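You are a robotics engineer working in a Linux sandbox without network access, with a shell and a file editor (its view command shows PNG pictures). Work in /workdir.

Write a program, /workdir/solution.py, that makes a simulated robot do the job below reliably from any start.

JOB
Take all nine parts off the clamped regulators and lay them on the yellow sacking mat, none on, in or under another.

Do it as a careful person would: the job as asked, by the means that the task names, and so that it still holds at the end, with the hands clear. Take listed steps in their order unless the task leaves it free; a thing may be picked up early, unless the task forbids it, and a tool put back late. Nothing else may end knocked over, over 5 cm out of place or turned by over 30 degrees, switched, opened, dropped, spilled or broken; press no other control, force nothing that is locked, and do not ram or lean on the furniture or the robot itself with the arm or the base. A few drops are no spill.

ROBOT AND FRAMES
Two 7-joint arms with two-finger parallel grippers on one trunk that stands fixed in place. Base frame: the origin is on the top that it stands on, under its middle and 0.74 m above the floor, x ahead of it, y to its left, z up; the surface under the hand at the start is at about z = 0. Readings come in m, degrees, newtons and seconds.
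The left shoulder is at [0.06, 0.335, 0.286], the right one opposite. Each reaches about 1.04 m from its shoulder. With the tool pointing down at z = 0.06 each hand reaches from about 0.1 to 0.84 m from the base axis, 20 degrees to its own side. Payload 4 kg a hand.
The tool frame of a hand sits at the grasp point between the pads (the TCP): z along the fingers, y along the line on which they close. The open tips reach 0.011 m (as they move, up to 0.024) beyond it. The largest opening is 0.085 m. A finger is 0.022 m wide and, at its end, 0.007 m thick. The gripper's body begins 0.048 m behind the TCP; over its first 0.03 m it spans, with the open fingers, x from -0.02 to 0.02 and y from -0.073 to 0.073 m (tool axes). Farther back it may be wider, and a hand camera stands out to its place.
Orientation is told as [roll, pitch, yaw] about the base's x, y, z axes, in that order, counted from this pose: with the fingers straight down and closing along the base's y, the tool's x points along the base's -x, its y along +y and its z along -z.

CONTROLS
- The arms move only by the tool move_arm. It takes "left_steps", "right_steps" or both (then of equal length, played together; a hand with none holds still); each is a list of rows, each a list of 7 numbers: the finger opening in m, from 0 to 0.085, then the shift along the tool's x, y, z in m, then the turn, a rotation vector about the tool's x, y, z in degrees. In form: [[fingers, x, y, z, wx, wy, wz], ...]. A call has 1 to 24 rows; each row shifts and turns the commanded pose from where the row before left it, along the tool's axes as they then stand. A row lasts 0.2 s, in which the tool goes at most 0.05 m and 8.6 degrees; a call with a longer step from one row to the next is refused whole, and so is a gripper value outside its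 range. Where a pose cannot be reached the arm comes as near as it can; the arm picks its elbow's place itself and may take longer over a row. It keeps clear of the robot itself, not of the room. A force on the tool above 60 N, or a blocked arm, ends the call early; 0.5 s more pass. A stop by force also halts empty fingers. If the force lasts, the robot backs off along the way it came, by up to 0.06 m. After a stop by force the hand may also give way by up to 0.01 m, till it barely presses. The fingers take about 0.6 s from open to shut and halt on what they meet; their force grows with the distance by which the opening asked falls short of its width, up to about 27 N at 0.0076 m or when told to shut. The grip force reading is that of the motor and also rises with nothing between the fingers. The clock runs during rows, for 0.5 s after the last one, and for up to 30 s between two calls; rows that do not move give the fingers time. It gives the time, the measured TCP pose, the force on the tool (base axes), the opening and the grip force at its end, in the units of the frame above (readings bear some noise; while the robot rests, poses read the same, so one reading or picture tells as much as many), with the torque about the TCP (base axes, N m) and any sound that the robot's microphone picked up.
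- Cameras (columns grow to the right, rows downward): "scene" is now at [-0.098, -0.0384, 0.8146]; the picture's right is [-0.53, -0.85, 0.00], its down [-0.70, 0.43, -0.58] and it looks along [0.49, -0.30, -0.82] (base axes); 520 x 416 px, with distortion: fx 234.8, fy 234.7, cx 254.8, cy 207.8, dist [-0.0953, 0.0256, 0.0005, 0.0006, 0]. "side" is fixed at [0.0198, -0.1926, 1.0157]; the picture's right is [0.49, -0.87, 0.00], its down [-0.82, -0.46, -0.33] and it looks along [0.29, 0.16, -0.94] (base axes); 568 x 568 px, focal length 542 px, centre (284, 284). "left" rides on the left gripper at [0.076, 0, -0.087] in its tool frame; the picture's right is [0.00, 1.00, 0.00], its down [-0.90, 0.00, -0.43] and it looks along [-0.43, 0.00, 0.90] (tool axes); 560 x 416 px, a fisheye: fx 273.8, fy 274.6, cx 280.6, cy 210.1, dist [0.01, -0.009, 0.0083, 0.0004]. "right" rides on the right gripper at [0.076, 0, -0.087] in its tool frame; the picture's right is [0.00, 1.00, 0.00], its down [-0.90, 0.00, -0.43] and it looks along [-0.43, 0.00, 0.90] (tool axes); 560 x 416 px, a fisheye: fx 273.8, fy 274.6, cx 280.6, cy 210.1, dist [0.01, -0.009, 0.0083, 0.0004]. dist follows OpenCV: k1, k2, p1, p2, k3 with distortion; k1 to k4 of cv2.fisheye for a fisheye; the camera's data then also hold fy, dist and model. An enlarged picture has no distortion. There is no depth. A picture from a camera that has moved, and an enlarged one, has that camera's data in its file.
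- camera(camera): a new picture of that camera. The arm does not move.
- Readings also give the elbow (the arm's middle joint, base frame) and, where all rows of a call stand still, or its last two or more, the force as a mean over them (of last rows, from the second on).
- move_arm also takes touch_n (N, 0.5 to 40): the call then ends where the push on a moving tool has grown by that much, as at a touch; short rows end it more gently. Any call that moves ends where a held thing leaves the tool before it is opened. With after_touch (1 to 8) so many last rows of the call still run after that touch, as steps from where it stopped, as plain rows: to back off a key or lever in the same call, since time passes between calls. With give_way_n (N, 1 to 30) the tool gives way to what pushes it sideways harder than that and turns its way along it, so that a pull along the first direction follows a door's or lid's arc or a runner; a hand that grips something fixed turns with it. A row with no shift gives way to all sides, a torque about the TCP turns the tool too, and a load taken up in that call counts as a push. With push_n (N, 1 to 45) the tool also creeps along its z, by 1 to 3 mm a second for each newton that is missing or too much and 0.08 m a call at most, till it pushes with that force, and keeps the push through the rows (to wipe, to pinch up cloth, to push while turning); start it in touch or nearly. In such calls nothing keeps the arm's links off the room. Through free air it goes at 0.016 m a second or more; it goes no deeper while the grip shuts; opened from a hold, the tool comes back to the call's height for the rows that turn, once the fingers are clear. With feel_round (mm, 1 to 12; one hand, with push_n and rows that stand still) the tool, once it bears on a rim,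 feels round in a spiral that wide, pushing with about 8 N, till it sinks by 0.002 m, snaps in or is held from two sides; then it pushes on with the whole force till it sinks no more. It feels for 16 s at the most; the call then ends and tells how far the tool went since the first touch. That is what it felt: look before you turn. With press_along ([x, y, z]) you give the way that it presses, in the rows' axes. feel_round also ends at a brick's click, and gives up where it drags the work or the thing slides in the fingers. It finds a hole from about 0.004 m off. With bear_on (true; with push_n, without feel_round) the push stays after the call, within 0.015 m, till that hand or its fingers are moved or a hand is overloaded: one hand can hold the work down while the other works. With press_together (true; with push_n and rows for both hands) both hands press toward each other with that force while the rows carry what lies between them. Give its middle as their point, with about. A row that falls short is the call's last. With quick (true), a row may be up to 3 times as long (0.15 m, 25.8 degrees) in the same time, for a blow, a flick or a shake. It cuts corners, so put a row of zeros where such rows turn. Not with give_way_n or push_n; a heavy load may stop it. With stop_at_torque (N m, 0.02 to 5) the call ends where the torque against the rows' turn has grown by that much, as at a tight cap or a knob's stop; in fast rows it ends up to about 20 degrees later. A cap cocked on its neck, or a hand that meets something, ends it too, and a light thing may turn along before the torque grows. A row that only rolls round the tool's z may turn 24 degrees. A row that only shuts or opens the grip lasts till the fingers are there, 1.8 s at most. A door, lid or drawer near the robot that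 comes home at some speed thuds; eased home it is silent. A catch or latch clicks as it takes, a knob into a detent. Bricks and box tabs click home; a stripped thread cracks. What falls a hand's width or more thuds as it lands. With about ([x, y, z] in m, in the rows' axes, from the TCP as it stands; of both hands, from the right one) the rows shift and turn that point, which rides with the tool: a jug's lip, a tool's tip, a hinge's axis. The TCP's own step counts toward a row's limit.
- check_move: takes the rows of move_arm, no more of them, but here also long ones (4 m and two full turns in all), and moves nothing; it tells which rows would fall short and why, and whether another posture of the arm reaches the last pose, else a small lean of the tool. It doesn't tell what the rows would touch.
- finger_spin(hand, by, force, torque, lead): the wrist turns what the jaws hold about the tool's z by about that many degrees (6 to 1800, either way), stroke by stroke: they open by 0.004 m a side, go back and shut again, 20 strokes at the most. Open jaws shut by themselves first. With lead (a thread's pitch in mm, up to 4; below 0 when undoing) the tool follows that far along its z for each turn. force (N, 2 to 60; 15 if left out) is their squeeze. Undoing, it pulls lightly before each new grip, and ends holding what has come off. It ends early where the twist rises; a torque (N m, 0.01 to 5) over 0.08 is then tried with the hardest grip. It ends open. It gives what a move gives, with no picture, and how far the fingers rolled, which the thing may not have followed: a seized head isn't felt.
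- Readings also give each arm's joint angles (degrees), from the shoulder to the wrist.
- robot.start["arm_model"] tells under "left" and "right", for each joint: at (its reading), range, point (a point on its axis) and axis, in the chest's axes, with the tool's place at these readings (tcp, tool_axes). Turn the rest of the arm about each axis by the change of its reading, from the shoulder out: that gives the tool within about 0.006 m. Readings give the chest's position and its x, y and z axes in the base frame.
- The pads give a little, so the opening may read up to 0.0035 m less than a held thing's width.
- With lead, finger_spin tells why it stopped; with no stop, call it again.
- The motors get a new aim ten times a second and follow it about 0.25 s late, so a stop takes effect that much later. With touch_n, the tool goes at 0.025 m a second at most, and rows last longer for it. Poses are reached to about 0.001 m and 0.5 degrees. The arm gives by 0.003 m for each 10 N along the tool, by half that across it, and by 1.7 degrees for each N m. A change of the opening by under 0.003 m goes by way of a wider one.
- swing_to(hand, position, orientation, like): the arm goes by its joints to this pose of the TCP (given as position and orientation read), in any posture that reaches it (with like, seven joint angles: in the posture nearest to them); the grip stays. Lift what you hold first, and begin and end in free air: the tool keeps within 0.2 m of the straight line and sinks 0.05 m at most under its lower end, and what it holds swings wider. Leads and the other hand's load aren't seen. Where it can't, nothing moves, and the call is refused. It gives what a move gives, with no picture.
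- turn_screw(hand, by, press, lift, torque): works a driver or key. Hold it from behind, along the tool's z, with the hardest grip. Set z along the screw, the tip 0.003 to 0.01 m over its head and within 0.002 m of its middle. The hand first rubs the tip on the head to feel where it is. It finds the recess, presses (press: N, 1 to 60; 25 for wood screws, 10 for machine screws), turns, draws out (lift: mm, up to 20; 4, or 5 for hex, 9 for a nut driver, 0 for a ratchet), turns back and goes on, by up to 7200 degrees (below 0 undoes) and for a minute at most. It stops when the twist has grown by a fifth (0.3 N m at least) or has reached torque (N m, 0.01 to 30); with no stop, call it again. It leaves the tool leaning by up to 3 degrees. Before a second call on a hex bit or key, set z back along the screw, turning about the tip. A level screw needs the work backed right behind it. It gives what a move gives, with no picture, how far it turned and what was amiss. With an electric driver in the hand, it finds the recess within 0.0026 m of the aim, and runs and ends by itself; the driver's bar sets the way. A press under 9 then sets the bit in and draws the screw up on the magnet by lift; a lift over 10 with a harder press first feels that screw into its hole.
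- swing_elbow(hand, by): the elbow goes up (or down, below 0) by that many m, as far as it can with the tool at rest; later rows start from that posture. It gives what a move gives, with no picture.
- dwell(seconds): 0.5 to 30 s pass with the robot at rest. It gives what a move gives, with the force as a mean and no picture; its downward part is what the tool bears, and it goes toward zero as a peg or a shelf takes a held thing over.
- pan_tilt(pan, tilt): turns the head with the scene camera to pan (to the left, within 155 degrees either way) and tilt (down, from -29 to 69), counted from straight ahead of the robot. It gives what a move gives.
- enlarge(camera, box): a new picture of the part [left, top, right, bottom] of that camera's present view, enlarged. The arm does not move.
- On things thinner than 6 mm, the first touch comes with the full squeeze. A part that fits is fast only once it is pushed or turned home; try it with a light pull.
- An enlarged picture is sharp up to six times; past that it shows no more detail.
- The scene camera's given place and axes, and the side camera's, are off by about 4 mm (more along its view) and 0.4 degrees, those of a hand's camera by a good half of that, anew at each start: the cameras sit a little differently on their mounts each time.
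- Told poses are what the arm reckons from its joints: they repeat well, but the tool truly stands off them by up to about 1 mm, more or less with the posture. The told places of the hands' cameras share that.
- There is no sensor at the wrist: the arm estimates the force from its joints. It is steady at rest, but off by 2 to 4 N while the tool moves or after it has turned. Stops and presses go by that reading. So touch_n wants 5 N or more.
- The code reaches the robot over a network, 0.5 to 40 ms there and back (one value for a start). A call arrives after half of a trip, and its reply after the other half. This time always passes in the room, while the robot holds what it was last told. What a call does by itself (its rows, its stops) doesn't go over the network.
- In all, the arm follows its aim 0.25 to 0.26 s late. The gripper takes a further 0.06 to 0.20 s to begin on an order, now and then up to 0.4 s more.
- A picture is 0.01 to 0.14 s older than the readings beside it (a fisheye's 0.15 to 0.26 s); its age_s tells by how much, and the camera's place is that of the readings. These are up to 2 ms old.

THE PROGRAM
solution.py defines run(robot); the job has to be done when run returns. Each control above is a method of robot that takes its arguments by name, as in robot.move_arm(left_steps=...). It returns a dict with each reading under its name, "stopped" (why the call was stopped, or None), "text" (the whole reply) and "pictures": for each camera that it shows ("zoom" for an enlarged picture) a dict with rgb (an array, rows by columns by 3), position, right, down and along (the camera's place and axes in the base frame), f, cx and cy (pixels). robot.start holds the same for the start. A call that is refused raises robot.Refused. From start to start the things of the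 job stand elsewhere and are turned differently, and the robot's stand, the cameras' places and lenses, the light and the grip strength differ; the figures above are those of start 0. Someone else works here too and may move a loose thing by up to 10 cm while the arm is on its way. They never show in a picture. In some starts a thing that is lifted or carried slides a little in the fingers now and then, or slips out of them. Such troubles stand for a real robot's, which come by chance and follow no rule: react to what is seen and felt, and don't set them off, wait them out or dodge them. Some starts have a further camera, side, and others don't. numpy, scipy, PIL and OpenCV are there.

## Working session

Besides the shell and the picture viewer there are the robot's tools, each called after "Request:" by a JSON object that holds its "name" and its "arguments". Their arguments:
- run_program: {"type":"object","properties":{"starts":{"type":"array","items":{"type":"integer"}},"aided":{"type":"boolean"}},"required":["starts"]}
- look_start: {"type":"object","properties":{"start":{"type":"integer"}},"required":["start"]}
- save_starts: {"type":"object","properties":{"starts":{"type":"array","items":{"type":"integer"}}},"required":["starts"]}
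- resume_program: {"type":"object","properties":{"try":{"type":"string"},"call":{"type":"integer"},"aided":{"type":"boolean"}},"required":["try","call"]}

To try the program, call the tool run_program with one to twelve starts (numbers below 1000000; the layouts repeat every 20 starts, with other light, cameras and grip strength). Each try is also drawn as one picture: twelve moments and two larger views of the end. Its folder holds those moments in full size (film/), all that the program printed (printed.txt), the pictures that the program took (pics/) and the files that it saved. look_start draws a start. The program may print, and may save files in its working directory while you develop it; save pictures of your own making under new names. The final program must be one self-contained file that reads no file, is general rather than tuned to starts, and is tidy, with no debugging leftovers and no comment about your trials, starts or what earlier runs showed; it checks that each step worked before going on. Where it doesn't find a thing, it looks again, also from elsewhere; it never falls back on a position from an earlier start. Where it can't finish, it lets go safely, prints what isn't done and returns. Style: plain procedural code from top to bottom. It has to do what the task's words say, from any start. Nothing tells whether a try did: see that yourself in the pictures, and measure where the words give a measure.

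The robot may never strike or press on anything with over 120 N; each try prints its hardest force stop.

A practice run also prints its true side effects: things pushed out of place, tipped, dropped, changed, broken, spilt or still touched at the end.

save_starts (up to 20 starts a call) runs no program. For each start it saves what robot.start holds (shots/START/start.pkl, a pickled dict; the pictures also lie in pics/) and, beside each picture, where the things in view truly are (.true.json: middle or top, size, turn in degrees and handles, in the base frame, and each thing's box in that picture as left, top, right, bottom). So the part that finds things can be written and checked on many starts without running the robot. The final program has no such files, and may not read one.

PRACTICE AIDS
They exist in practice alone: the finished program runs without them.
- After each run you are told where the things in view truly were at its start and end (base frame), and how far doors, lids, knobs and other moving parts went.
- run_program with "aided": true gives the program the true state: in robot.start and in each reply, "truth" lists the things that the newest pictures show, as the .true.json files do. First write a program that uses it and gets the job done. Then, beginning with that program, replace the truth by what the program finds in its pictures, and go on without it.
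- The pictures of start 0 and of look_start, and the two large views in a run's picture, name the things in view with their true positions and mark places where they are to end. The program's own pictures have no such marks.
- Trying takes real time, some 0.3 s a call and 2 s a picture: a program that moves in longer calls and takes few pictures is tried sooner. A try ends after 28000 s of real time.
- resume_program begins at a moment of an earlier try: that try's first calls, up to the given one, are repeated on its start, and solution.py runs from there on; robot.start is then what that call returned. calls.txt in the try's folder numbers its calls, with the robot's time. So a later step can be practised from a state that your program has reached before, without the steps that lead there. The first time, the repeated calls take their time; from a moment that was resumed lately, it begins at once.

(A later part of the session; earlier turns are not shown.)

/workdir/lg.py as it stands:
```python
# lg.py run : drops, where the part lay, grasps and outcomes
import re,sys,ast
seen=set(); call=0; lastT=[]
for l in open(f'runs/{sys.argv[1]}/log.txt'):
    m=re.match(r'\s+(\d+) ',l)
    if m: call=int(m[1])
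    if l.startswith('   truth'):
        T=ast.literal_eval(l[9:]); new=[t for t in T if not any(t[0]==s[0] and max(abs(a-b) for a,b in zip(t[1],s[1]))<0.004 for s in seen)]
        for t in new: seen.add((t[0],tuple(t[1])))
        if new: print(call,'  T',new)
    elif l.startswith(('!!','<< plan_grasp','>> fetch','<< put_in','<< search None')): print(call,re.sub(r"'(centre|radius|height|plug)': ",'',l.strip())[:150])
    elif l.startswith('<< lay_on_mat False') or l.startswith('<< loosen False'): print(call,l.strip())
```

Request:
{"name": "resume_program", "arguments": {"try": "021_start126", "call": 479, "aided": true}}

```text
start 126: the program ran to its end; ended at 999 s after 37 calls; force stops 0; side effects: none; picture: runs/023_start126/film.png
truly, at the start (base frame, m): yellow sacking mat top [0.335, -0.21, 0.0], turned -90.0 degrees; cream neck collar middle [0.275, 0.213, 0.053], turned -90.0 degrees; cream neck collar middle [0.275, 0.115, 0.053], turned -90.0 degrees; cream neck collar middle [0.275, 0.017, 0.053], turned -90.0 degrees; white lock ring middle [0.275, 0.213, 0.069], turned -90.0 degrees; white lock ring middle [0.275, 0.115, 0.069], turned -90.0 degrees; white lock ring middle [0.275, 0.017, 0.069], turned -90.0 degrees; red dust plug middle [0.275, 0.213, 0.083], turned -90.0 degrees; black dust plug middle [0.275, 0.115, 0.083], turned -90.0 degrees; red dust plug middle [0.275, 0.017, 0.083], turned -90.0 degrees; stripping chart middle [0.584, 0.036, 0.132], turned -88.0 degrees; clamped regulators middle [0.275, 0.115, 0.04], turned -90.0 degrees
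truly, at the end (base frame, m): yellow sacking mat top [0.335, -0.21, 0.0], turned -90.0 degrees; cream neck collar middle [0.42, -0.138, 0.007], turned -120.0 degrees; cream neck collar middle [0.391, -0.2, 0.007], turned -90.0 degrees; cream neck collar middle [0.35, -0.145, 0.007], turned -89.0 degrees; white lock ring middle [0.3, -0.252, 0.008], turned -91.0 degrees; white lock ring middle [0.359, -0.26, 0.008], turned -91.0 degrees; white lock ring middle [0.318, -0.311, 0.008], turned -91.0 degrees; red dust plug middle [0.433, -0.277, 0.014], turned -71.0 degrees; black dust plug middle [0.369, -0.312, 0.015], turned -89.0 degrees; red dust plug middle [0.322, -0.2, 0.014], turned 1.0 degrees; stripping chart middle [0.584, 0.036, 0.132], turned -88.0 degrees; clamped regulators middle [0.275, 0.115, 0.04], turned -90.0 degrees
Done: all 9 parts lie apart on the mat.
{'elbow': -0.33, 'calls': 37, 'force': 5.040833264451424, 'fetch': 2} time 998.8
```

```bash
cd /workdir && python lg.py 023_start126 | cut -c1-170 | head -12; python lint.py; ls runs | tail -4
```

```text
1   T [('cream collar', [0.42, -0.138, 0.007], 0), ('cream collar', [0.391, -0.2, 0.007], 0), ('cream collar', [0.278, -0.195, 0.007], 0), ('white ring', [0.3, -0.252, 0.
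1 >> fetch [{[0.4135, -0.2514], 0.0188, 0.032}]
4 << plan_grasp [-60, 0, 0.0343, 0.0443, [0.4157, -0.2518, 0.002]]
19   T [('red plug', [0.316, -0.197, 0.014], 49)]
19 >> fetch [{[0.2773, -0.1957], 0.0241, 0.017}]
22 << plan_grasp [-30, 0, 0.048, 0.07, [0.277, -0.196, 0.002]]
36   T [('cream collar', [0.35, -0.145, 0.007], 0), ('red plug', [0.322, -0.2, 0.014], 49)]
36 << put_in_order 9
unused blobs least_area
unused blobs labels
unused blobs stats
unused covered eye
unused covered shape
unused search tried
unused globals set()
021_start158
021_start177
022_start147
023_start126
```

```bash
cd /workdir && python t8.py main '013_*' '018_*' '021_*' | cut -c1-150 | head -30; cp main.py tmp/main_024.py; cp main.py solution.py; awk 'length>100' solution.py | wc -l
```

```text
parts 2148 miss 0 false 18
013_start12 283 FALSE [ 0.379 -0.315] r 0.019 h 0.032 off 0.50
013_start12 392 FALSE [ 0.38  -0.314] r 0.019 h 0.032 off 0.51
018_start100 194 FALSE [0.151 0.403] r 0.018 h 0.045 off 0.23
018_start140 301 FALSE [ 0.365 -0.424] r 0.019 h 0.032 off 0.57
018_start140 353 FALSE [ 0.365 -0.423] r 0.019 h 0.032 off 0.57
018_start140 405 FALSE [ 0.366 -0.424] r 0.019 h 0.032 off 0.57
018_start140 490 FALSE [ 0.366 -0.424] r 0.019 h 0.032 off 0.57
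018_start140 529 FALSE [ 0.365 -0.423] r 0.020 h 0.032 off 0.57
018_start144 115 FALSE [ 0.389 -0.285] r 0.019 h 0.032 off 0.47
018_start144 210 FALSE [ 0.389 -0.285] r 0.019 h 0.032 off 0.47
018_start144 261 FALSE [ 0.389 -0.285] r 0.018 h 0.032 off 0.48
018_start144 375 FALSE [ 0.389 -0.285] r 0.019 h 0.032 off 0.48
018_start145 150 FALSE [ 0.434 -0.328] r 0.019 h 0.032 off 0.55
018_start151 80 FALSE [ 0.551 -0.528] r 0.020 h 0.032 off 0.56
021_start129 52 FALSE [ 0.493 -0.397] r 0.020 h 0.032 off 0.56
021_start129 114 FALSE [0.473 0.313] r 0.019 h 0.032 off 0.53
021_start158 51 FALSE [ 0.49  -0.383] r 0.020 h 0.032 off 0.54
021_start158 128 FALSE [ 0.427 -0.328] r 0.019 h 0.032 off 0.50
0
```

Request:
{"name": "run_program", "arguments": {"starts": [1000,2101,3202,4303,5404,6505,7606,8707,9808,10909]}}

```text
start 1000: the program ran to its end; ended at 596 s after 223 calls; force stops 0; side effects: none; picture: runs/024_start1000/film.png
truly, at the start (base frame, m): yellow sacking mat top [0.335, -0.31, 0.0], turned -90.0 degrees; cream neck collar middle [0.275, 0.113, 0.053], turned -90.0 degrees; cream neck collar middle [0.275, 0.015, 0.053], turned -90.0 degrees; cream neck collar middle [0.275, -0.083, 0.053], turned -90.0 degrees; white lock ring middle [0.275, 0.113, 0.069], turned -90.0 degrees; white lock ring middle [0.275, 0.015, 0.069], turned -90.0 degrees; white lock ring middle [0.275, -0.083, 0.069], turned -90.0 degrees; red dust plug middle [0.275, 0.113, 0.083], turned -90.0 degrees; black dust plug middle [0.275, 0.015, 0.083], turned -90.0 degrees; red dust plug middle [0.275, -0.083, 0.083], turned -90.0 degrees; clamped regulators middle [0.275, 0.015, 0.04], turned -90.0 degrees; stripping chart middle [0.603, -0.069, 0.132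], turned -97.0 degrees
truly, at the end (base frame, m): yellow sacking mat top [0.335, -0.31, 0.0], turned -90.0 degrees; cream neck collar middle [0.382, -0.235, 0.007], turned -91.0 degrees; cream neck collar middle [0.333, -0.292, 0.007], turned -94.0 degrees; cream neck collar middle [0.414, -0.291, 0.007], turned -90.0 degrees; white lock ring middle [0.311, -0.357, 0.008], turned -94.0 degrees; white lock ring middle [0.365, -0.343, 0.008], turned -92.0 degrees; white lock ring middle [0.423, -0.352, 0.008], turned -91.0 degrees; red dust plug middle [0.338, -0.403, 0.015], turned -90.0 degrees; black dust plug middle [0.385, -0.404, 0.015], turned -90.0 degrees; red dust plug middle [0.435, -0.403, 0.015], turned -102.0 degrees; stripping chart middle [0.603, -0.069, 0.132], turned -97.0 degrees; clamped regulators middle [0.275, 0.015, 0.04], turned -90.0 degrees
Done: all 9 parts lie apart on the mat.

start 2101: the program ran to its end; ended at 584 s after 222 calls; force stops 0; side effects: none; picture: runs/024_start2101/film.png
truly, at the start (base frame, m): yellow sacking mat top [0.335, -0.21, 0.0], turned -90.0 degrees; cream neck collar middle [0.275, 0.213, 0.053], turned -90.0 degrees; cream neck collar middle [0.275, 0.115, 0.053], turned -90.0 degrees; cream neck collar middle [0.275, 0.017, 0.053], turned -90.0 degrees; white lock ring middle [0.275, 0.213, 0.069], turned -90.0 degrees; white lock ring middle [0.275, 0.115, 0.069], turned -90.0 degrees; white lock ring middle [0.275, 0.017, 0.069], turned -90.0 degrees; red dust plug middle [0.275, 0.213, 0.083], turned -90.0 degrees; black dust plug middle [0.275, 0.115, 0.083], turned -90.0 degrees; red dust plug middle [0.275, 0.017, 0.083], turned -90.0 degrees; stripping chart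 middle [0.572, 0.044, 0.132], turned -101.0 degrees; clamped regulators middle [0.275, 0.115, 0.04], turned -90.0 degrees
truly, at the end (base frame, m): yellow sacking mat top [0.335, -0.21, 0.0], turned -90.0 degrees; cream neck collar middle [0.322, -0.156, 0.007], turned -90.0 degrees; cream neck collar middle [0.384, -0.164, 0.007], turned -90.0 degrees; cream neck collar middle [0.286, -0.219, 0.007], turned -90.0 degrees; white lock ring middle [0.354, -0.228, 0.008], turned -92.0 degrees; white lock ring middle [0.307, -0.277, 0.008], turned -91.0 degrees; white lock ring middle [0.408, -0.242, 0.008], turned -94.0 degrees; red dust plug middle [0.342, -0.316, 0.015], turned -90.0 degrees; black dust plug middle [0.386, -0.317, 0.015], turned -90.0 degrees; red dust plug middle [0.433, -0.316, 0.015], turned -90.0 degrees; stripping chart middle [0.572, 0.044, 0.132], turned -101.0 degrees; clamped regulators middle [0.275, 0.115, 0.04], turned -90.0 degrees
A lock ring slipped from the fingers.
Done: all 9 parts lie apart on the mat.

start 3202: the program ran to its end; ended at 585 s after 217 calls; force stops 0; side effects: none; picture: runs/024_start3202/film.png
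truly, at the start (base frame, m): yellow sacking mat top [0.335, -0.26, 0.0], turned -90.0 degrees; cream neck collar middle [0.275, 0.163, 0.053], turned -90.0 degrees; cream neck collar middle [0.275, 0.065, 0.053], turned -90.0 degrees; cream neck collar middle [0.275, -0.033, 0.053], turned -90.0 degrees; white lock ring middle [0.275, 0.163, 0.069], turned -90.0 degrees; white lock ring middle [0.275, 0.065, 0.069], turned -90.0 degrees; white lock ring middle [0.275, -0.033, 0.069], turned -90.0 degrees; red dust plug middle [0.275, 0.163, 0.083], turned -90.0 degrees; black dust plug middle [0.275, 0.065, 0.083], turned -90.0 degrees; red dust plug middle [0.275, -0.033, 0.083], turned -90.0 degrees; stripping chart middle [0.572, -0.01, 0.132], turned -100.0 degrees; clamped regulators middle [0.275, 0.065, 0.04], turned -90.0 degrees
truly, at the end (base frame, m): yellow sacking mat top [0.335, -0.26, 0.0], turned -90.0 degrees; cream neck collar middle [0.291, -0.201, 0.007], turned -90.0 degrees; cream neck collar middle [0.354, -0.212, 0.007], turned -90.0 degrees; cream neck collar middle [0.301, -0.263, 0.007], turned -90.0 degrees; white lock ring middle [0.397, -0.257, 0.008], turned -91.0 degrees; white lock ring middle [0.351, -0.301, 0.008], turned -93.0 degrees; white lock ring middle [0.407, -0.316, 0.008], turned -92.0 degrees; red dust plug middle [0.326, -0.363, 0.015], turned -90.0 degrees; black dust plug middle [0.369, -0.364, 0.015], turned -114.0 degrees; red dust plug middle [0.418, -0.369, 0.015], turned -90.0 degrees; stripping chart middle [0.572, -0.01, 0.132], turned -100.0 degrees; clamped regulators middle [0.275, 0.065, 0.04], turned -90.0 degrees
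Done: all 9 parts lie apart on the mat.

start 4303: the program ran to its end; ended at 583 s after 212 calls; force stops 0; side effects: none; picture: runs/024_start4303/film.png
truly, at the start (base frame, m): yellow sacking mat top [0.285, -0.21, 0.0], turned -90.0 degrees; cream neck collar middle [0.225, 0.213, 0.053], turned -90.0 degrees; cream neck collar middle [0.225, 0.115, 0.053], turned -90.0 degrees; cream neck collar middle [0.225, 0.017, 0.053], turned -90.0 degrees; white lock ring middle [0.225, 0.213, 0.069], turned -90.0 degrees; white lock ring middle [0.225, 0.115, 0.069], turned -90.0 degrees; white lock ring middle [0.225, 0.017, 0.069], turned -90.0 degrees; red dust plug middle [0.225, 0.213, 0.083], turned -90.0 degrees; black dust plug middle [0.225, 0.115, 0.083], turned -90.0 degrees; red dust plug middle [0.225, 0.017, 0.083], turned -90.0 degrees; stripping chart middle [0.52, 0.041, 0.132], turned -80.0 degrees; clamped regulators middle [0.225, 0.115, 0.04], turned -90.0 degrees
truly, at the end (base frame, m): yellow sacking mat top [0.285, -0.21, 0.0], turned -90.0 degrees; cream neck collar middle [0.31, -0.128, 0.007], turned -90.0 degrees; cream neck collar middle [0.255, -0.172, 0.007], turned -90.0 degrees; cream neck collar middle [0.374, -0.149, 0.007], turned -90.0 degrees; white lock ring middle [0.295, -0.219, 0.008], turned -92.0 degrees; white lock ring middle [0.358, -0.215, 0.008], turned -92.0 degrees; white lock ring middle [0.307, -0.276, 0.008], turned -92.0 degrees; red dust plug middle [0.368, -0.268, 0.015], turned -90.0 degrees; black dust plug middle [0.337, -0.316, 0.015], turned -89.0 degrees; red dust plug middle [0.382, -0.317, 0.015], turned -90.0 degrees; stripping chart middle [0.52, 0.041, 0.132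], turned -80.0 degrees; clamped regulators middle [0.225, 0.115, 0.04], turned -90.0 degrees
Done: all 9 parts lie apart on the mat.

start 5404: the program ran to its end; ended at 575 s after 212 calls; force stops 0; side effects: none; picture: runs/024_start5404/film.png
truly, at the start (base frame, m): yellow sacking mat top [0.285, -0.16, 0.0], turned -90.0 degrees; cream neck collar middle [0.225, 0.263, 0.053], turned -90.0 degrees; cream neck collar middle [0.225, 0.165, 0.053], turned -90.0 degrees; cream neck collar middle [0.225, 0.067, 0.053], turned -90.0 degrees; white lock ring middle [0.225, 0.263, 0.069], turned -90.0 degrees; white lock ring middle [0.225, 0.165, 0.069], turned -90.0 degrees; white lock ring middle [0.225, 0.067, 0.069], turned -90.0 degrees; red dust plug middle [0.225, 0.263, 0.083], turned -90.0 degrees; black dust plug middle [0.225, 0.165, 0.083], turned -90.0 degrees; red dust plug middle [0.225, 0.067, 0.083], turned -90.0 degrees; stripping chart middle [0.518, 0.09, 0.132], turned -94.0 degrees; clamped regulators middle [0.225, 0.165, 0.04], turned -90.0 degrees
truly, at the end (base frame, m): yellow sacking mat top [0.285, -0.16, 0.0], turned -90.0 degrees; cream neck collar middle [0.279, -0.105, 0.007], turned -90.0 degrees; cream neck collar middle [0.207, -0.129, 0.007], turned -90.0 degrees; cream neck collar middle [0.348, -0.112, 0.007], turned -90.0 degrees; white lock ring middle [0.258, -0.167, 0.008], turned -91.0 degrees; white lock ring middle [0.32, -0.171, 0.008], turned -91.0 degrees; white lock ring middle [0.285, -0.223, 0.008], turned -91.0 degrees; red dust plug middle [0.361, -0.216, 0.015], turned -90.0 degrees; black dust plug middle [0.325, -0.264, 0.015], turned -90.0 degrees; red dust plug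 middle [0.375, -0.265, 0.015], turned -90.0 degrees; stripping chart middle [0.518, 0.09, 0.132], turned -94.0 degrees; clamped regulators middle [0.225, 0.165, 0.04], turned -90.0 degrees
Done: all 9 parts lie apart on the mat.

start 6505: the program ran to its end; ended at 587 s after 220 calls; force stops 0; side effects: none; picture: runs/024_start6505/film.png
truly, at the start (base frame, m): yellow sacking mat top [0.335, -0.21, 0.0], turned -90.0 degrees; cream neck collar middle [0.275, 0.213, 0.053], turned -90.0 degrees; cream neck collar middle [0.275, 0.115, 0.053], turned -90.0 degrees; cream neck collar middle [0.275, 0.017, 0.053], turned -90.0 degrees; white lock ring middle [0.275, 0.213, 0.069], turned -90.0 degrees; white lock ring middle [0.275, 0.115, 0.069], turned -90.0 degrees; white lock ring middle [0.275, 0.017, 0.069], turned -90.0 degrees; red dust plug middle [0.275, 0.213, 0.083], turned -90.0 degrees; black dust plug middle [0.275, 0.115, 0.083], turned -90.0 degrees; red dust plug middle [0.275, 0.017, 0.083], turned -90.0 degrees; stripping chart middle [0.589, 0.048, 0.132], turned -91.0 degrees; clamped regulators middle [0.275, 0.115, 0.04], turned -90.0 degrees
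truly, at the end (base frame, m): yellow sacking mat top [0.335, -0.21, 0.0], turned -90.0 degrees; cream neck collar middle [0.351, -0.168, 0.007], turned -90.0 degrees; cream neck collar middle [0.296, -0.212, 0.007], turned -90.0 degrees; cream neck collar middle [0.407, -0.204, 0.007], turned -92.0 degrees; white lock ring middle [0.358, -0.251, 0.008], turned -94.0 degrees; white lock ring middle [0.307, -0.271, 0.008], turned -91.0 degrees; white lock ring middle [0.418, -0.263, 0.008], turned -91.0 degrees; red dust plug middle [0.339, -0.317, 0.015], turned -89.0 degrees; black dust plug middle [0.384, -0.316, 0.015], turned -75.0 degrees; red dust plug middle [0.432, -0.317, 0.015], turned -90.0 degrees; stripping chart middle [0.589, 0.048, 0.132], turned -91.0 degrees; clamped regulators middle [0.275, 0.115, 0.04], turned -90.0 degrees
A neck collar slipped from the fingers.
Done: all 9 parts lie apart on the mat.

start 7606: the program ran to its end; ended at 613 s after 238 calls; force stops 0; side effects: none; picture: runs/024_start7606/film.png
truly, at the start (base frame, m): yellow sacking mat top [0.335, -0.21, 0.0], turned -90.0 degrees; cream neck collar middle [0.275, 0.213, 0.053], turned -90.0 degrees; cream neck collar middle [0.275, 0.115, 0.053], turned -90.0 degrees; cream neck collar middle [0.275, 0.017, 0.053], turned -90.0 degrees; white lock ring middle [0.275, 0.213, 0.069], turned -90.0 degrees; white lock ring middle [0.275, 0.115, 0.069], turned -90.0 degrees; white lock ring middle [0.275, 0.017, 0.069], turned -90.0 degrees; red dust plug middle [0.275, 0.213, 0.083], turned -90.0 degrees; black dust plug middle [0.275, 0.115, 0.083], turned -90.0 degrees; red dust plug middle [0.275, 0.017, 0.083], turned -90.0 degrees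; stripping chart middle [0.584, 0.036, 0.132], turned -88.0 degrees; clamped regulators middle [0.275, 0.115, 0.04], turned -90.0 degrees
truly, at the end (base frame, m): yellow sacking mat top [0.335, -0.21, 0.0], turned -90.0 degrees; cream neck collar middle [0.265, -0.187, 0.007], turned -94.0 degrees; cream neck collar middle [0.326, -0.204, 0.007], turned -91.0 degrees; cream neck collar middle [0.405, -0.196, 0.007], turned -94.0 degrees; white lock ring middle [0.307, -0.272, 0.008], turned -91.0 degrees; white lock ring middle [0.363, -0.255, 0.008], turned -94.0 degrees; white lock ring middle [0.423, -0.256, 0.008], turned -94.0 degrees; red dust plug middle [0.338, -0.318, 0.015], turned -71.0 degrees; black dust plug middle [0.386, -0.316, 0.015], turned -90.0 degrees; red dust plug middle [0.433, -0.309, 0.014], turned -65.0 degrees; stripping chart middle [0.584, 0.036, 0.132], turned -88.0 degrees; clamped regulators middle [0.275, 0.115, 0.04], turned -90.0 degrees
A dust plug slipped from the fingers.
A dust plug slipped from the fingers.
A neck collar slipped from the fingers.
Done: all 9 parts lie apart on the mat.

start 8707: the program ran to its end; ended at 566 s after 213 calls; force stops 0; side effects: none; picture: runs/024_start8707/film.png
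truly, at the start (base frame, m): yellow sacking mat top [0.335, -0.21, 0.0], turned -90.0 degrees; cream neck collar middle [0.275, 0.213, 0.053], turned -90.0 degrees; cream neck collar middle [0.275, 0.115, 0.053], turned -90.0 degrees; cream neck collar middle [0.275, 0.017, 0.053], turned -90.0 degrees; white lock ring middle [0.275, 0.213, 0.069], turned -90.0 degrees; white lock ring middle [0.275, 0.115, 0.069], turned -90.0 degrees; white lock ring middle [0.275, 0.017, 0.069], turned -90.0 degrees; red dust plug middle [0.275, 0.213, 0.083], turned -90.0 degrees; black dust plug middle [0.275, 0.115, 0.083], turned -90.0 degrees; red dust plug middle [0.275, 0.017, 0.083], turned -90.0 degrees; stripping chart middle [0.576, 0.04, 0.132], turned -93.0 degrees; clamped regulators middle [0.275, 0.115, 0.04], turned -90.0 degrees
truly, at the end (base frame, m): yellow sacking mat top [0.335, -0.21, 0.0], turned -90.0 degrees; cream neck collar middle [0.265, -0.183, 0.007], turned -90.0 degrees; cream neck collar middle [0.326, -0.204, 0.007], turned -90.0 degrees; cream neck collar middle [0.405, -0.203, 0.007], turned -94.0 degrees; white lock ring middle [0.306, -0.268, 0.008], turned -91.0 degrees; white lock ring middle [0.361, -0.255, 0.008], turned -91.0 degrees; white lock ring middle [0.419, -0.264, 0.008], turned -93.0 degrees; red dust plug middle [0.334, -0.316, 0.015], turned -90.0 degrees; black dust plug middle [0.381, -0.317, 0.015], turned -74.0 degrees; red dust plug middle [0.43, -0.316, 0.015], turned -90.0 degrees; stripping chart middle [0.576, 0.04, 0.132], turned -93.0 degrees; clamped regulators middle [0.275, 0.115, 0.04], turned -90.0 degrees
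Done: all 9 parts lie apart on the mat.

start 9808: the program ran to its end; ended at 590 s after 222 calls; force stops 0; side effects: none; picture: runs/024_start9808/film.png
truly, at the start (base frame, m): yellow sacking mat top [0.285, -0.26, 0.0], turned -90.0 degrees; cream neck collar middle [0.225, 0.163, 0.053], turned -90.0 degrees; cream neck collar middle [0.225, 0.065, 0.053], turned -90.0 degrees; cream neck collar middle [0.225, -0.033, 0.053], turned -90.0 degrees; white lock ring middle [0.225, 0.163, 0.069], turned -90.0 degrees; white lock ring middle [0.225, 0.065, 0.069], turned -90.0 degrees; white lock ring middle [0.225, -0.033, 0.069], turned -90.0 degrees; red dust plug middle [0.225, 0.163, 0.083], turned -90.0 degrees; black dust plug middle [0.225, 0.065, 0.083], turned -90.0 degrees; red dust plug middle [0.225, -0.033, 0.083], turned -90.0 degrees; stripping chart middle [0.542, -0.029, 0.132], turned -89.0 degrees; clamped regulators middle [0.225, 0.065, 0.04], turned -90.0 degrees
truly, at the end (base frame, m): yellow sacking mat top [0.285, -0.26, 0.0], turned -90.0 degrees; cream neck collar middle [0.27, -0.355, 0.007], turned -89.0 degrees; cream neck collar middle [0.307, -0.169, 0.007], turned -90.0 degrees; cream neck collar middle [0.365, -0.197, 0.007], turned -90.0 degrees; white lock ring middle [0.29, -0.232, 0.008], turned -92.0 degrees; white lock ring middle [0.374, -0.256, 0.008], turned -92.0 degrees; white lock ring middle [0.311, -0.285, 0.008], turned -91.0 degrees; red dust plug middle [0.354, -0.32, 0.015], turned -90.0 degrees; black dust plug middle [0.325, -0.364, 0.015], turned -90.0 degrees; red dust plug middle [0.378, -0.366, 0.015], turned -90.0 degrees; stripping chart middle [0.542, -0.029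, 0.132], turned -89.0 degrees; clamped regulators middle [0.225, 0.065, 0.04], turned -90.0 degrees
Done: all 9 parts lie apart on the mat.

start 10909: the program ran to its end; ended at 577 s after 216 calls; force stops 0; side effects: none; picture: runs/024_start10909/film.png
truly, at the start (base frame, m): yellow sacking mat top [0.335, -0.21, 0.0], turned -90.0 degrees; cream neck collar middle [0.275, 0.213, 0.053], turned -90.0 degrees; cream neck collar middle [0.275, 0.115, 0.053], turned -90.0 degrees; cream neck collar middle [0.275, 0.017, 0.053], turned -90.0 degrees; white lock ring middle [0.275, 0.213, 0.069], turned -90.0 degrees; white lock ring middle [0.275, 0.115, 0.069], turned -90.0 degrees; white lock ring middle [0.275, 0.017, 0.069], turned -90.0 degrees; red dust plug middle [0.275, 0.213, 0.083], turned -90.0 degrees; black dust plug middle [0.275, 0.115, 0.083], turned -90.0 degrees; red dust plug middle [0.275, 0.017, 0.083], turned -90.0 degrees; clamped regulators middle [0.275, 0.115, 0.04], turned -90.0 degrees; stripping chart middle [0.595, 0.016, 0.132], turned -82.0 degrees
truly, at the end (base frame, m): yellow sacking mat top [0.335, -0.21, 0.0], turned -90.0 degrees; cream neck collar middle [0.406, -0.154, 0.007], turned -90.0 degrees; cream neck collar middle [0.348, -0.195, 0.007], turned -90.0 degrees; cream neck collar middle [0.295, -0.243, 0.007], turned -91.0 degrees; white lock ring middle [0.428, -0.212, 0.008], turned -92.0 degrees; white lock ring middle [0.354, -0.255, 0.008], turned -92.0 degrees; white lock ring middle [0.41, -0.272, 0.008], turned -92.0 degrees; red dust plug middle [0.333, -0.315, 0.015], turned -90.0 degrees; black dust plug middle [0.379, -0.32, 0.015], turned -90.0 degrees; red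 dust plug middle [0.43, -0.32, 0.015], turned -91.0 degrees; stripping chart middle [0.595, 0.016, 0.132], turned -82.0 degrees; clamped regulators middle [0.275, 0.115, 0.04], turned -90.0 degrees
Done: all 9 parts lie apart on the mat.
```

View /workdir/runs/024_start7606/film.png

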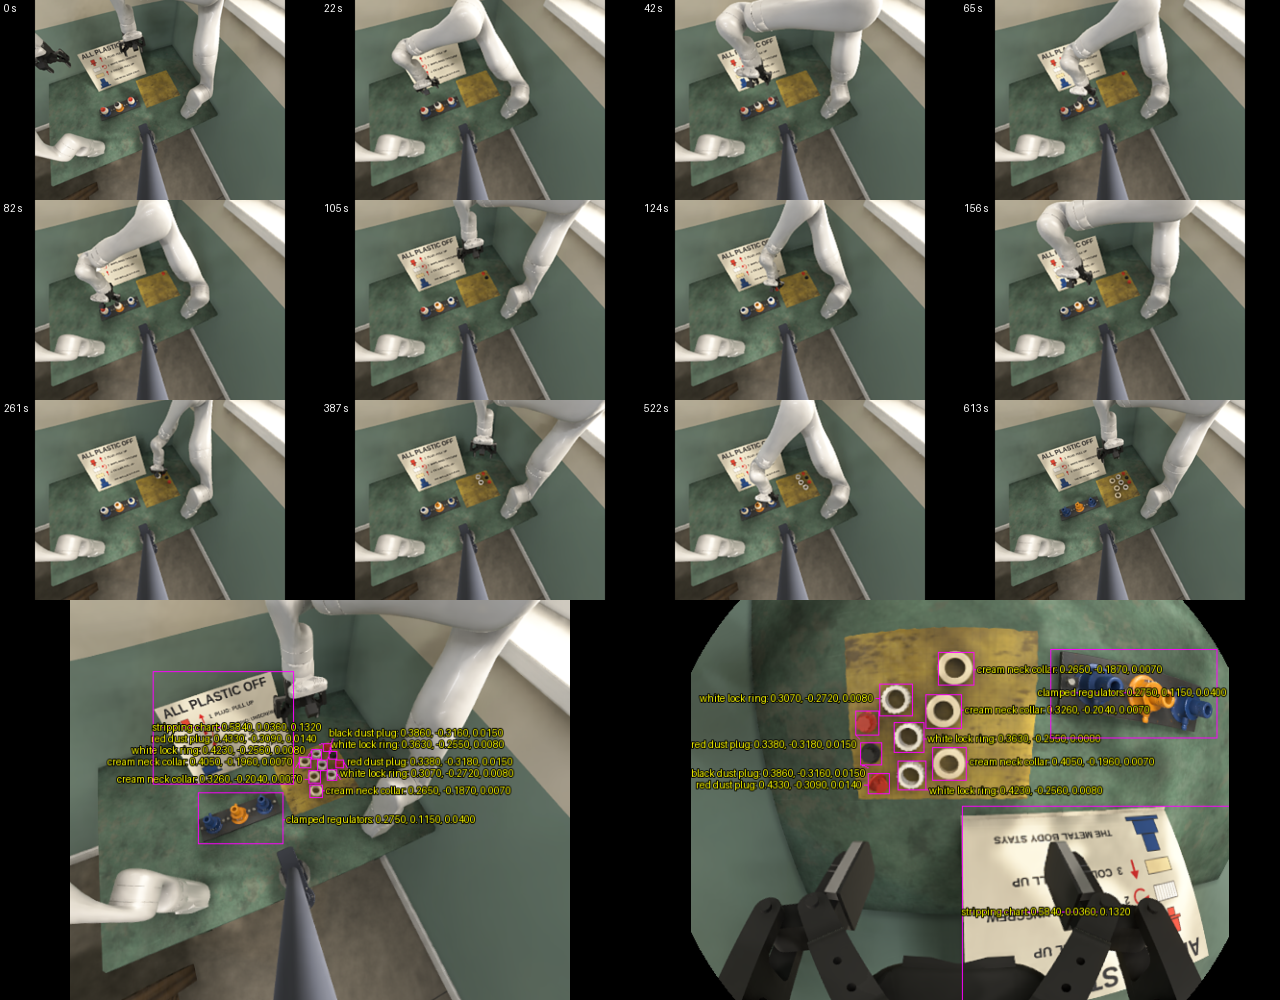

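Request:
{"name": "run_program", "arguments": {"starts": [11010,12111,13212,14313,15414,16515,17616,18717,19818,20919]}}

```text
start 11010: the program ran to its end; ended at 584 s after 221 calls; force stops 0; side effects: none; picture: runs/025_start11010/film.png
truly, at the start (base frame, m): yellow sacking mat top [0.285, -0.26, 0.0], turned -90.0 degrees; cream neck collar middle [0.225, 0.163, 0.053], turned -90.0 degrees; cream neck collar middle [0.225, 0.065, 0.053], turned -90.0 degrees; cream neck collar middle [0.225, -0.033, 0.053], turned -90.0 degrees; white lock ring middle [0.225, 0.163, 0.069], turned -90.0 degrees; white lock ring middle [0.225, 0.065, 0.069], turned -90.0 degrees; white lock ring middle [0.225, -0.033, 0.069], turned -90.0 degrees; red dust plug middle [0.225, 0.163, 0.083], turned -90.0 degrees; black dust plug middle [0.225, 0.065, 0.083], turned -90.0 degrees; red dust plug middle [0.225, -0.033, 0.083], turned -90.0 degrees; stripping chart middle [0.526, 0.041, 0.132], turned -92.0 degrees; clamped regulators middle [0.225, 0.065, 0.04], turned -90.0 degrees
truly, at the end (base frame, m): yellow sacking mat top [0.285, -0.26, 0.0], turned -90.0 degrees; cream neck collar middle [0.279, -0.356, 0.007], turned -91.0 degrees; cream neck collar middle [0.267, -0.181, 0.007], turned -90.0 degrees; cream neck collar middle [0.359, -0.192, 0.007], turned -90.0 degrees; white lock ring middle [0.299, -0.232, 0.008], turned -92.0 degrees; white lock ring middle [0.375, -0.253, 0.008], turned -92.0 degrees; white lock ring middle [0.311, -0.288, 0.008], turned -91.0 degrees; red dust plug middle [0.36, -0.317, 0.015], turned -90.0 degrees; black dust plug middle [0.332, -0.364, 0.015], turned -90.0 degrees; red dust plug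 middle [0.38, -0.364, 0.015], turned -90.0 degrees; stripping chart middle [0.526, 0.041, 0.132], turned -92.0 degrees; clamped regulators middle [0.225, 0.065, 0.04], turned -90.0 degrees
Done: all 9 parts lie apart on the mat.

start 12111: the program ran to its end; ended at 581 s after 218 calls; force stops 0; side effects: none; picture: runs/025_start12111/film.png
truly, at the start (base frame, m): yellow sacking mat top [0.335, -0.21, 0.0], turned -90.0 degrees; cream neck collar middle [0.275, 0.213, 0.053], turned -90.0 degrees; cream neck collar middle [0.275, 0.115, 0.053], turned -90.0 degrees; cream neck collar middle [0.275, 0.017, 0.053], turned -90.0 degrees; white lock ring middle [0.275, 0.213, 0.069], turned -90.0 degrees; white lock ring middle [0.275, 0.115, 0.069], turned -90.0 degrees; white lock ring middle [0.275, 0.017, 0.069], turned -90.0 degrees; red dust plug middle [0.275, 0.213, 0.083], turned -90.0 degrees; black dust plug middle [0.275, 0.115, 0.083], turned -90.0 degrees; red dust plug middle [0.275, 0.017, 0.083], turned -90.0 degrees; clamped regulators middle [0.275, 0.115, 0.04], turned -90.0 degrees; stripping chart middle [0.613, 0.024, 0.132], turned -86.0 degrees
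truly, at the end (base frame, m): yellow sacking mat top [0.335, -0.21, 0.0], turned -90.0 degrees; cream neck collar middle [0.357, -0.168, 0.007], turned -91.0 degrees; cream neck collar middle [0.303, -0.209, 0.007], turned -90.0 degrees; cream neck collar middle [0.415, -0.2, 0.007], turned -90.0 degrees; white lock ring middle [0.362, -0.247, 0.008], turned -92.0 degrees; white lock ring middle [0.31, -0.268, 0.008], turned -92.0 degrees; white lock ring middle [0.419, -0.264, 0.008], turned -92.0 degrees; red dust plug middle [0.338, -0.316, 0.015], turned -90.0 degrees; black dust plug middle [0.384, -0.316, 0.015], turned -90.0 degrees; red dust plug middle [0.432, -0.316, 0.015], turned -89.0 degrees; stripping chart middle [0.613, 0.024, 0.132], turned -86.0 degrees; clamped regulators middle [0.275, 0.115, 0.04], turned -90.0 degrees
Done: all 9 parts lie apart on the mat.

start 13212: the program ran to its end; ended at 587 s after 213 calls; force stops 0; side effects: none; picture: runs/025_start13212/film.png
truly, at the start (base frame, m): yellow sacking mat top [0.285, -0.21, 0.0], turned -90.0 degrees; cream neck collar middle [0.225, 0.213, 0.053], turned -90.0 degrees; cream neck collar middle [0.225, 0.115, 0.053], turned -90.0 degrees; cream neck collar middle [0.225, 0.017, 0.053], turned -90.0 degrees; white lock ring middle [0.225, 0.213, 0.069], turned -90.0 degrees; white lock ring middle [0.225, 0.115, 0.069], turned -90.0 degrees; white lock ring middle [0.225, 0.017, 0.069], turned -90.0 degrees; red dust plug middle [0.225, 0.213, 0.083], turned -90.0 degrees; black dust plug middle [0.225, 0.115, 0.083], turned -90.0 degrees; red dust plug middle [0.225, 0.017, 0.083], turned -90.0 degrees; stripping chart middle [0.523, 0.069, 0.132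], turned -97.0 degrees; clamped regulators middle [0.225, 0.115, 0.04], turned -90.0 degrees
truly, at the end (base frame, m): yellow sacking mat top [0.285, -0.21, 0.0], turned -90.0 degrees; cream neck collar middle [0.286, -0.121, 0.007], turned -90.0 degrees; cream neck collar middle [0.347, -0.133, 0.007], turned -90.0 degrees; cream neck collar middle [0.263, -0.185, 0.007], turned -90.0 degrees; white lock ring middle [0.323, -0.196, 0.008], turned -92.0 degrees; white lock ring middle [0.378, -0.208, 0.008], turned -91.0 degrees; white lock ring middle [0.302, -0.255, 0.008], turned -91.0 degrees; red dust plug middle [0.355, -0.272, 0.015], turned -90.0 degrees; black dust plug middle [0.33, -0.316, 0.015], turned -90.0 degrees; red dust plug middle [0.379, -0.316, 0.015], turned -90.0 degrees; stripping chart middle [0.523, 0.069, 0.132], turned -97.0 degrees; clamped regulators middle [0.225, 0.115, 0.04], turned -90.0 degrees
Done: all 9 parts lie apart on the mat.

start 14313: the program ran to its end; ended at 571 s after 214 calls; force stops 0; side effects: none; picture: runs/025_start14313/film.png
truly, at the start (base frame, m): yellow sacking mat top [0.335, -0.16, 0.0], turned -90.0 degrees; cream neck collar middle [0.275, 0.263, 0.053], turned -90.0 degrees; cream neck collar middle [0.275, 0.165, 0.053], turned -90.0 degrees; cream neck collar middle [0.275, 0.067, 0.053], turned -90.0 degrees; white lock ring middle [0.275, 0.263, 0.069], turned -90.0 degrees; white lock ring middle [0.275, 0.165, 0.069], turned -90.0 degrees; white lock ring middle [0.275, 0.067, 0.069], turned -90.0 degrees; red dust plug middle [0.275, 0.263, 0.083], turned -90.0 degrees; black dust plug middle [0.275, 0.165, 0.083], turned -90.0 degrees; red dust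 plug middle [0.275, 0.067, 0.083], turned -90.0 degrees; stripping chart middle [0.606, 0.082, 0.132], turned -86.0 degrees; clamped regulators middle [0.275, 0.165, 0.04], turned -90.0 degrees
truly, at the end (base frame, m): yellow sacking mat top [0.335, -0.16, 0.0], turned -90.0 degrees; cream neck collar middle [0.249, -0.168, 0.007], turned -90.0 degrees; cream neck collar middle [0.315, -0.164, 0.007], turned -90.0 degrees; cream neck collar middle [0.422, -0.152, 0.007], turned -90.0 degrees; white lock ring middle [0.359, -0.208, 0.008], turned -93.0 degrees; white lock ring middle [0.294, -0.232, 0.008], turned -91.0 degrees; white lock ring middle [0.418, -0.216, 0.008], turned -91.0 degrees; red dust plug middle [0.335, -0.269, 0.015], turned -90.0 degrees; black dust plug middle [0.381, -0.268, 0.015], turned -76.0 degrees; red dust plug middle [0.431, -0.269, 0.015], turned -90.0 degrees; stripping chart middle [0.606, 0.082, 0.132], turned -86.0 degrees; clamped regulators middle [0.275, 0.165, 0.04], turned -90.0 degrees
Done: all 9 parts lie apart on the mat.

start 15414: the program ran to its end; ended at 578 s after 219 calls; force stops 0; side effects: none; picture: runs/025_start15414/film.png
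truly, at the start (base frame, m): yellow sacking mat top [0.335, -0.21, 0.0], turned -90.0 degrees; cream neck collar middle [0.275, 0.213, 0.053], turned -90.0 degrees; cream neck collar middle [0.275, 0.115, 0.053], turned -90.0 degrees; cream neck collar middle [0.275, 0.017, 0.053], turned -90.0 degrees; white lock ring middle [0.275, 0.213, 0.069], turned -90.0 degrees; white lock ring middle [0.275, 0.115, 0.069], turned -90.0 degrees; white lock ring middle [0.275, 0.017, 0.069], turned -90.0 degrees; red dust plug middle [0.275, 0.213, 0.083], turned -90.0 degrees; black dust plug middle [0.275, 0.115, 0.083], turned -90.0 degrees; red dust plug middle [0.275, 0.017, 0.083], turned -90.0 degrees; stripping chart middle [0.597, 0.076, 0.132], turned -90.0 degrees; clamped regulators middle [0.275, 0.115, 0.04], turned -90.0 degrees
truly, at the end (base frame, m): yellow sacking mat top [0.335, -0.21, 0.0], turned -90.0 degrees; cream neck collar middle [0.274, -0.196, 0.007], turned -90.0 degrees; cream neck collar middle [0.341, -0.2, 0.007], turned -90.0 degrees; cream neck collar middle [0.409, -0.203, 0.007], turned -90.0 degrees; white lock ring middle [0.3, -0.252, 0.008], turned -92.0 degrees; white lock ring middle [0.359, -0.261, 0.008], turned -92.0 degrees; white lock ring middle [0.419, -0.265, 0.008], turned -91.0 degrees; red dust plug middle [0.33, -0.316, 0.015], turned -90.0 degrees; black dust plug middle [0.38, -0.316, 0.015], turned -90.0 degrees; red dust plug middle [0.43, -0.317, 0.015], turned -90.0 degrees; stripping chart middle [0.597, 0.076, 0.132], turned -90.0 degrees; clamped regulators middle [0.275, 0.115, 0.04], turned -90.0 degrees
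Done: all 9 parts lie apart on the mat.

start 16515: the program ran to its end; ended at 575 s after 218 calls; force stops 0; side effects: none; picture: runs/025_start16515/film.png
truly, at the start (base frame, m): yellow sacking mat top [0.335, -0.21, 0.0], turned -90.0 degrees; cream neck collar middle [0.275, 0.213, 0.053], turned -90.0 degrees; cream neck collar middle [0.275, 0.115, 0.053], turned -90.0 degrees; cream neck collar middle [0.275, 0.017, 0.053], turned -90.0 degrees; white lock ring middle [0.275, 0.213, 0.069], turned -90.0 degrees; white lock ring middle [0.275, 0.115, 0.069], turned -90.0 degrees; white lock ring middle [0.275, 0.017, 0.069], turned -90.0 degrees; red dust plug middle [0.275, 0.213, 0.083], turned -90.0 degrees; black dust plug middle [0.275, 0.115, 0.083], turned -90.0 degrees; red dust plug middle [0.275, 0.017, 0.083], turned -90.0 degrees; clamped regulators middle [0.275, 0.115, 0.04], turned -90.0 degrees; stripping chart middle [0.619, 0.062, 0.132], turned -90.0 degrees
truly, at the end (base frame, m): yellow sacking mat top [0.335, -0.21, 0.0], turned -90.0 degrees; cream neck collar middle [0.355, -0.172, 0.007], turned -90.0 degrees; cream neck collar middle [0.298, -0.212, 0.007], turned -91.0 degrees; cream neck collar middle [0.411, -0.203, 0.007], turned -90.0 degrees; white lock ring middle [0.363, -0.251, 0.008], turned -91.0 degrees; white lock ring middle [0.307, -0.272, 0.008], turned -92.0 degrees; white lock ring middle [0.422, -0.264, 0.008], turned -91.0 degrees; red dust plug middle [0.34, -0.315, 0.015], turned -90.0 degrees; black dust plug middle [0.382, -0.316, 0.015], turned -90.0 degrees; red dust plug middle [0.432, -0.316, 0.015], turned -90.0 degrees; stripping chart middle [0.619, 0.062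, 0.132], turned -90.0 degrees; clamped regulators middle [0.275, 0.115, 0.04], turned -90.0 degrees
Done: all 9 parts lie apart on the mat.

start 17616: the program ran to its end; ended at 588 s after 224 calls; force stops 0; side effects: none; picture: runs/025_start17616/film.png
truly, at the start (base frame, m): yellow sacking mat top [0.335, -0.31, 0.0], turned -90.0 degrees; cream neck collar middle [0.275, 0.113, 0.053], turned -90.0 degrees; cream neck collar middle [0.275, 0.015, 0.053], turned -90.0 degrees; cream neck collar middle [0.275, -0.083, 0.053], turned -90.0 degrees; white lock ring middle [0.275, 0.113, 0.069], turned -90.0 degrees; white lock ring middle [0.275, 0.015, 0.069], turned -90.0 degrees; white lock ring middle [0.275, -0.083, 0.069], turned -90.0 degrees; red dust plug middle [0.275, 0.113, 0.083], turned -90.0 degrees; black dust plug middle [0.275, 0.015, 0.083], turned -90.0 degrees; red dust plug middle [0.275, -0.083, 0.083], turned -90.0 degrees; clamped regulators middle [0.275, 0.015, 0.04], turned -90.0 degrees; stripping chart middle [0.596, -0.078, 0.132], turned -90.0 degrees
truly, at the end (base frame, m): yellow sacking mat top [0.335, -0.31, 0.0], turned -90.0 degrees; cream neck collar middle [0.296, -0.231, 0.007], turned -90.0 degrees; cream neck collar middle [0.369, -0.255, 0.007], turned -90.0 degrees; cream neck collar middle [0.312, -0.295, 0.007], turned -90.0 degrees; white lock ring middle [0.423, -0.287, 0.008], turned -91.0 degrees; white lock ring middle [0.357, -0.34, 0.008], turned -92.0 degrees; white lock ring middle [0.412, -0.352, 0.008], turned -91.0 degrees; red dust plug middle [0.337, -0.404, 0.015], turned -90.0 degrees; black dust plug middle [0.382, -0.405, 0.015], turned -90.0 degrees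; red dust plug middle [0.43, -0.404, 0.015], turned -90.0 degrees; stripping chart middle [0.596, -0.078, 0.132], turned -90.0 degrees; clamped regulators middle [0.275, 0.015, 0.04], turned -90.0 degrees
Done: all 9 parts lie apart on the mat.

start 18717: the program ran to its end; ended at 570 s after 215 calls; force stops 0; side effects: none; picture: runs/025_start18717/film.png
truly, at the start (base frame, m): yellow sacking mat top [0.285, -0.21, 0.0], turned -90.0 degrees; cream neck collar middle [0.225, 0.213, 0.053], turned -90.0 degrees; cream neck collar middle [0.225, 0.115, 0.053], turned -90.0 degrees; cream neck collar middle [0.225, 0.017, 0.053], turned -90.0 degrees; white lock ring middle [0.225, 0.213, 0.069], turned -90.0 degrees; white lock ring middle [0.225, 0.115, 0.069], turned -90.0 degrees; white lock ring middle [0.225, 0.017, 0.069], turned -90.0 degrees; red dust plug middle [0.225, 0.213, 0.083], turned -90.0 degrees; black dust plug middle [0.225, 0.115, 0.083], turned -90.0 degrees; red dust plug middle [0.225, 0.017, 0.083], turned -90.0 degrees; stripping chart middle [0.524, 0.08, 0.132], turned -102.0 degrees; clamped regulators middle [0.225, 0.115, 0.04], turned -90.0 degrees
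truly, at the end (base frame, m): yellow sacking mat top [0.285, -0.21, 0.0], turned -90.0 degrees; cream neck collar middle [0.199, -0.119, 0.007], turned -90.0 degrees; cream neck collar middle [0.246, -0.163, 0.007], turned -90.0 degrees; cream neck collar middle [0.331, -0.159, 0.007], turned -90.0 degrees; white lock ring middle [0.286, -0.211, 0.008], turned -92.0 degrees; white lock ring middle [0.347, -0.219, 0.008], turned -91.0 degrees; white lock ring middle [0.304, -0.267, 0.008], turned -91.0 degrees; red dust plug middle [0.358, -0.271, 0.015], turned -90.0 degrees; black dust plug middle [0.328, -0.315, 0.015], turned -90.0 degrees; red dust plug middle [0.379, -0.317, 0.015], turned -90.0 degrees; stripping chart middle [0.524, 0.08, 0.132], turned -102.0 degrees; clamped regulators middle [0.225, 0.115, 0.04], turned -90.0 degrees
Done: all 9 parts lie apart on the mat.

start 19818: the program ran to its end; ended at 577 s after 216 calls; force stops 0; side effects: none; picture: runs/025_start19818/film.png
truly, at the start (base frame, m): yellow sacking mat top [0.335, -0.21, 0.0], turned -90.0 degrees; cream neck collar middle [0.275, 0.213, 0.053], turned -90.0 degrees; cream neck collar middle [0.275, 0.115, 0.053], turned -90.0 degrees; cream neck collar middle [0.275, 0.017, 0.053], turned -90.0 degrees; white lock ring middle [0.275, 0.213, 0.069], turned -90.0 degrees; white lock ring middle [0.275, 0.115, 0.069], turned -90.0 degrees; white lock ring middle [0.275, 0.017, 0.069], turned -90.0 degrees; red dust plug middle [0.275, 0.213, 0.083], turned -90.0 degrees; black dust plug middle [0.275, 0.115, 0.083], turned -90.0 degrees; red dust plug middle [0.275, 0.017, 0.083], turned -90.0 degrees; clamped regulators middle [0.275, 0.115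, 0.04], turned -90.0 degrees; stripping chart middle [0.613, 0.09, 0.132], turned -95.0 degrees
truly, at the end (base frame, m): yellow sacking mat top [0.335, -0.21, 0.0], turned -90.0 degrees; cream neck collar middle [0.281, -0.182, 0.007], turned -90.0 degrees; cream neck collar middle [0.362, -0.186, 0.007], turned -90.0 degrees; cream neck collar middle [0.425, -0.203, 0.007], turned -90.0 degrees; white lock ring middle [0.294, -0.243, 0.008], turned -92.0 degrees; white lock ring middle [0.35, -0.255, 0.008], turned -92.0 degrees; white lock ring middle [0.407, -0.268, 0.008], turned -92.0 degrees; red dust plug middle [0.321, -0.315, 0.015], turned -90.0 degrees; black dust plug middle [0.368, -0.316, 0.015], turned -90.0 degrees; red dust plug middle [0.418, -0.32, 0.015], turned -90.0 degrees; clamped regulators middle [0.275, 0.115, 0.04], turned -90.0 degrees; stripping chart middle [0.613, 0.09, 0.132], turned -95.0 degrees
Done: all 9 parts lie apart on the mat.

start 20919: the program ran to its end; ended at 579 s after 217 calls; force stops 0; side effects: none; picture: runs/025_start20919/film.png
truly, at the start (base frame, m): yellow sacking mat top [0.285, -0.21, 0.0], turned -90.0 degrees; cream neck collar middle [0.225, 0.213, 0.053], turned -90.0 degrees; cream neck collar middle [0.225, 0.115, 0.053], turned -90.0 degrees; cream neck collar middle [0.225, 0.017, 0.053], turned -90.0 degrees; white lock ring middle [0.225, 0.213, 0.069], turned -90.0 degrees; white lock ring middle [0.225, 0.115, 0.069], turned -90.0 degrees; white lock ring middle [0.225, 0.017, 0.069], turned -90.0 degrees; red dust plug middle [0.225, 0.213, 0.083], turned -90.0 degrees; black dust plug middle [0.225, 0.115, 0.083], turned -90.0 degrees; red dust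 plug middle [0.225, 0.017, 0.083], turned -90.0 degrees; stripping chart middle [0.528, 0.073, 0.132], turned -89.0 degrees; clamped regulators middle [0.225, 0.115, 0.04], turned -90.0 degrees
truly, at the end (base frame, m): yellow sacking mat top [0.285, -0.21, 0.0], turned -90.0 degrees; cream neck collar middle [0.31, -0.132, 0.007], turned -90.0 degrees; cream neck collar middle [0.258, -0.18, 0.007], turned -90.0 degrees; cream neck collar middle [0.372, -0.153, 0.007], turned -90.0 degrees; white lock ring middle [0.317, -0.205, 0.008], turned -91.0 degrees; white lock ring middle [0.378, -0.212, 0.008], turned -92.0 degrees; white lock ring middle [0.302, -0.267, 0.008], turned -92.0 degrees; red dust plug middle [0.357, -0.272, 0.015], turned -90.0 degrees; black dust plug middle [0.336, -0.319, 0.015], turned -90.0 degrees; red dust plug middle [0.383, -0.315, 0.015], turned -90.0 degrees; stripping chart middle [0.528, 0.073, 0.132], turned -89.0 degrees; clamped regulators middle [0.225, 0.115, 0.04], turned -90.0 degrees
Done: all 9 parts lie apart on the mat.
```

```bash
cd /workdir && cmp main.py solution.py && cmp solution.py runs/025_start20919/solution.py && echo "solution.py is the tested file"; grep -nE "open\(|pickle|truth|aided|TODO|debug" solution.py; grep -nE "^(import|from) " solution.py; grep -n "#" solution.py | cut -c1-130; grep -c slipped runs/02[45]_*/printed.txt | grep -v ":0"; grep -L "^Done" runs/02[45]_*/printed.txt; grep -l "Interrupted" runs/02[45]_*/printed.txt
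```

```text
solution.py is the tested file
6:from itertools import product
8:import cv2
9:import numpy as np
10:from scipy.spatial.transform import Rotation
12:# The parts of a regulator in the order in which they come off: the width where they are gripped,
13:# their outer radius, and the heights of their bottom, their top and the gripping fingertips.
24:DOWN = np.diag([-1.0, 1.0, -1.0])            # tool axes with the fingers straight down
26:WRIST = 0.31                                 # from the wrist joint to the TCP
27:CAMERA_ARM = 0.076                           # from the tool's axis to its camera
28:WIDE = 0.085                                 # the largest opening
29:WORK_YAW = -30                               # keeps the last joint off its stop over the mat
30:HIGH = 0.30                                  # a TCP height that clears all on the table
37:LYING = 0.015                                # the height at which loose parts are mapped
40:# ---------------------------------------------------------------- moving
182:# ---------------------------------------------------------------- maps
237:# ---------------------------------------------------------------- seeing
263:    seen = (row > 0) & (down < 0.12 * along) & (angle < np.radians(55))  # the fingers hide the rest
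330:    # In the mean of two close views from opposite yaws, the error of the camera's mount cancels.
416:    # Rings and collars that lie flat show as white bands round a hole.
430:    # What white is left belongs to a bulky thing, or to ones that are tilted or partly covered.
439:    # Plugs are red or black; a black one may glint, so any grey counts.
466:# ---------------------------------------------------------------- finding room
489:    layers = [(0.0, -0.011, 0.011, gap, half + 0.008),      # distance back, x span, y span
579:# ---------------------------------------------------------------- handling
622:        if pose(job)[0][2] - back[2] < drop + 0.011:    # any higher, it rests on another part
709:# ---------------------------------------------------------------- checking
runs/024_start2101/printed.txt:1
runs/024_start6505/printed.txt:1
runs/024_start7606/printed.txt:3
```

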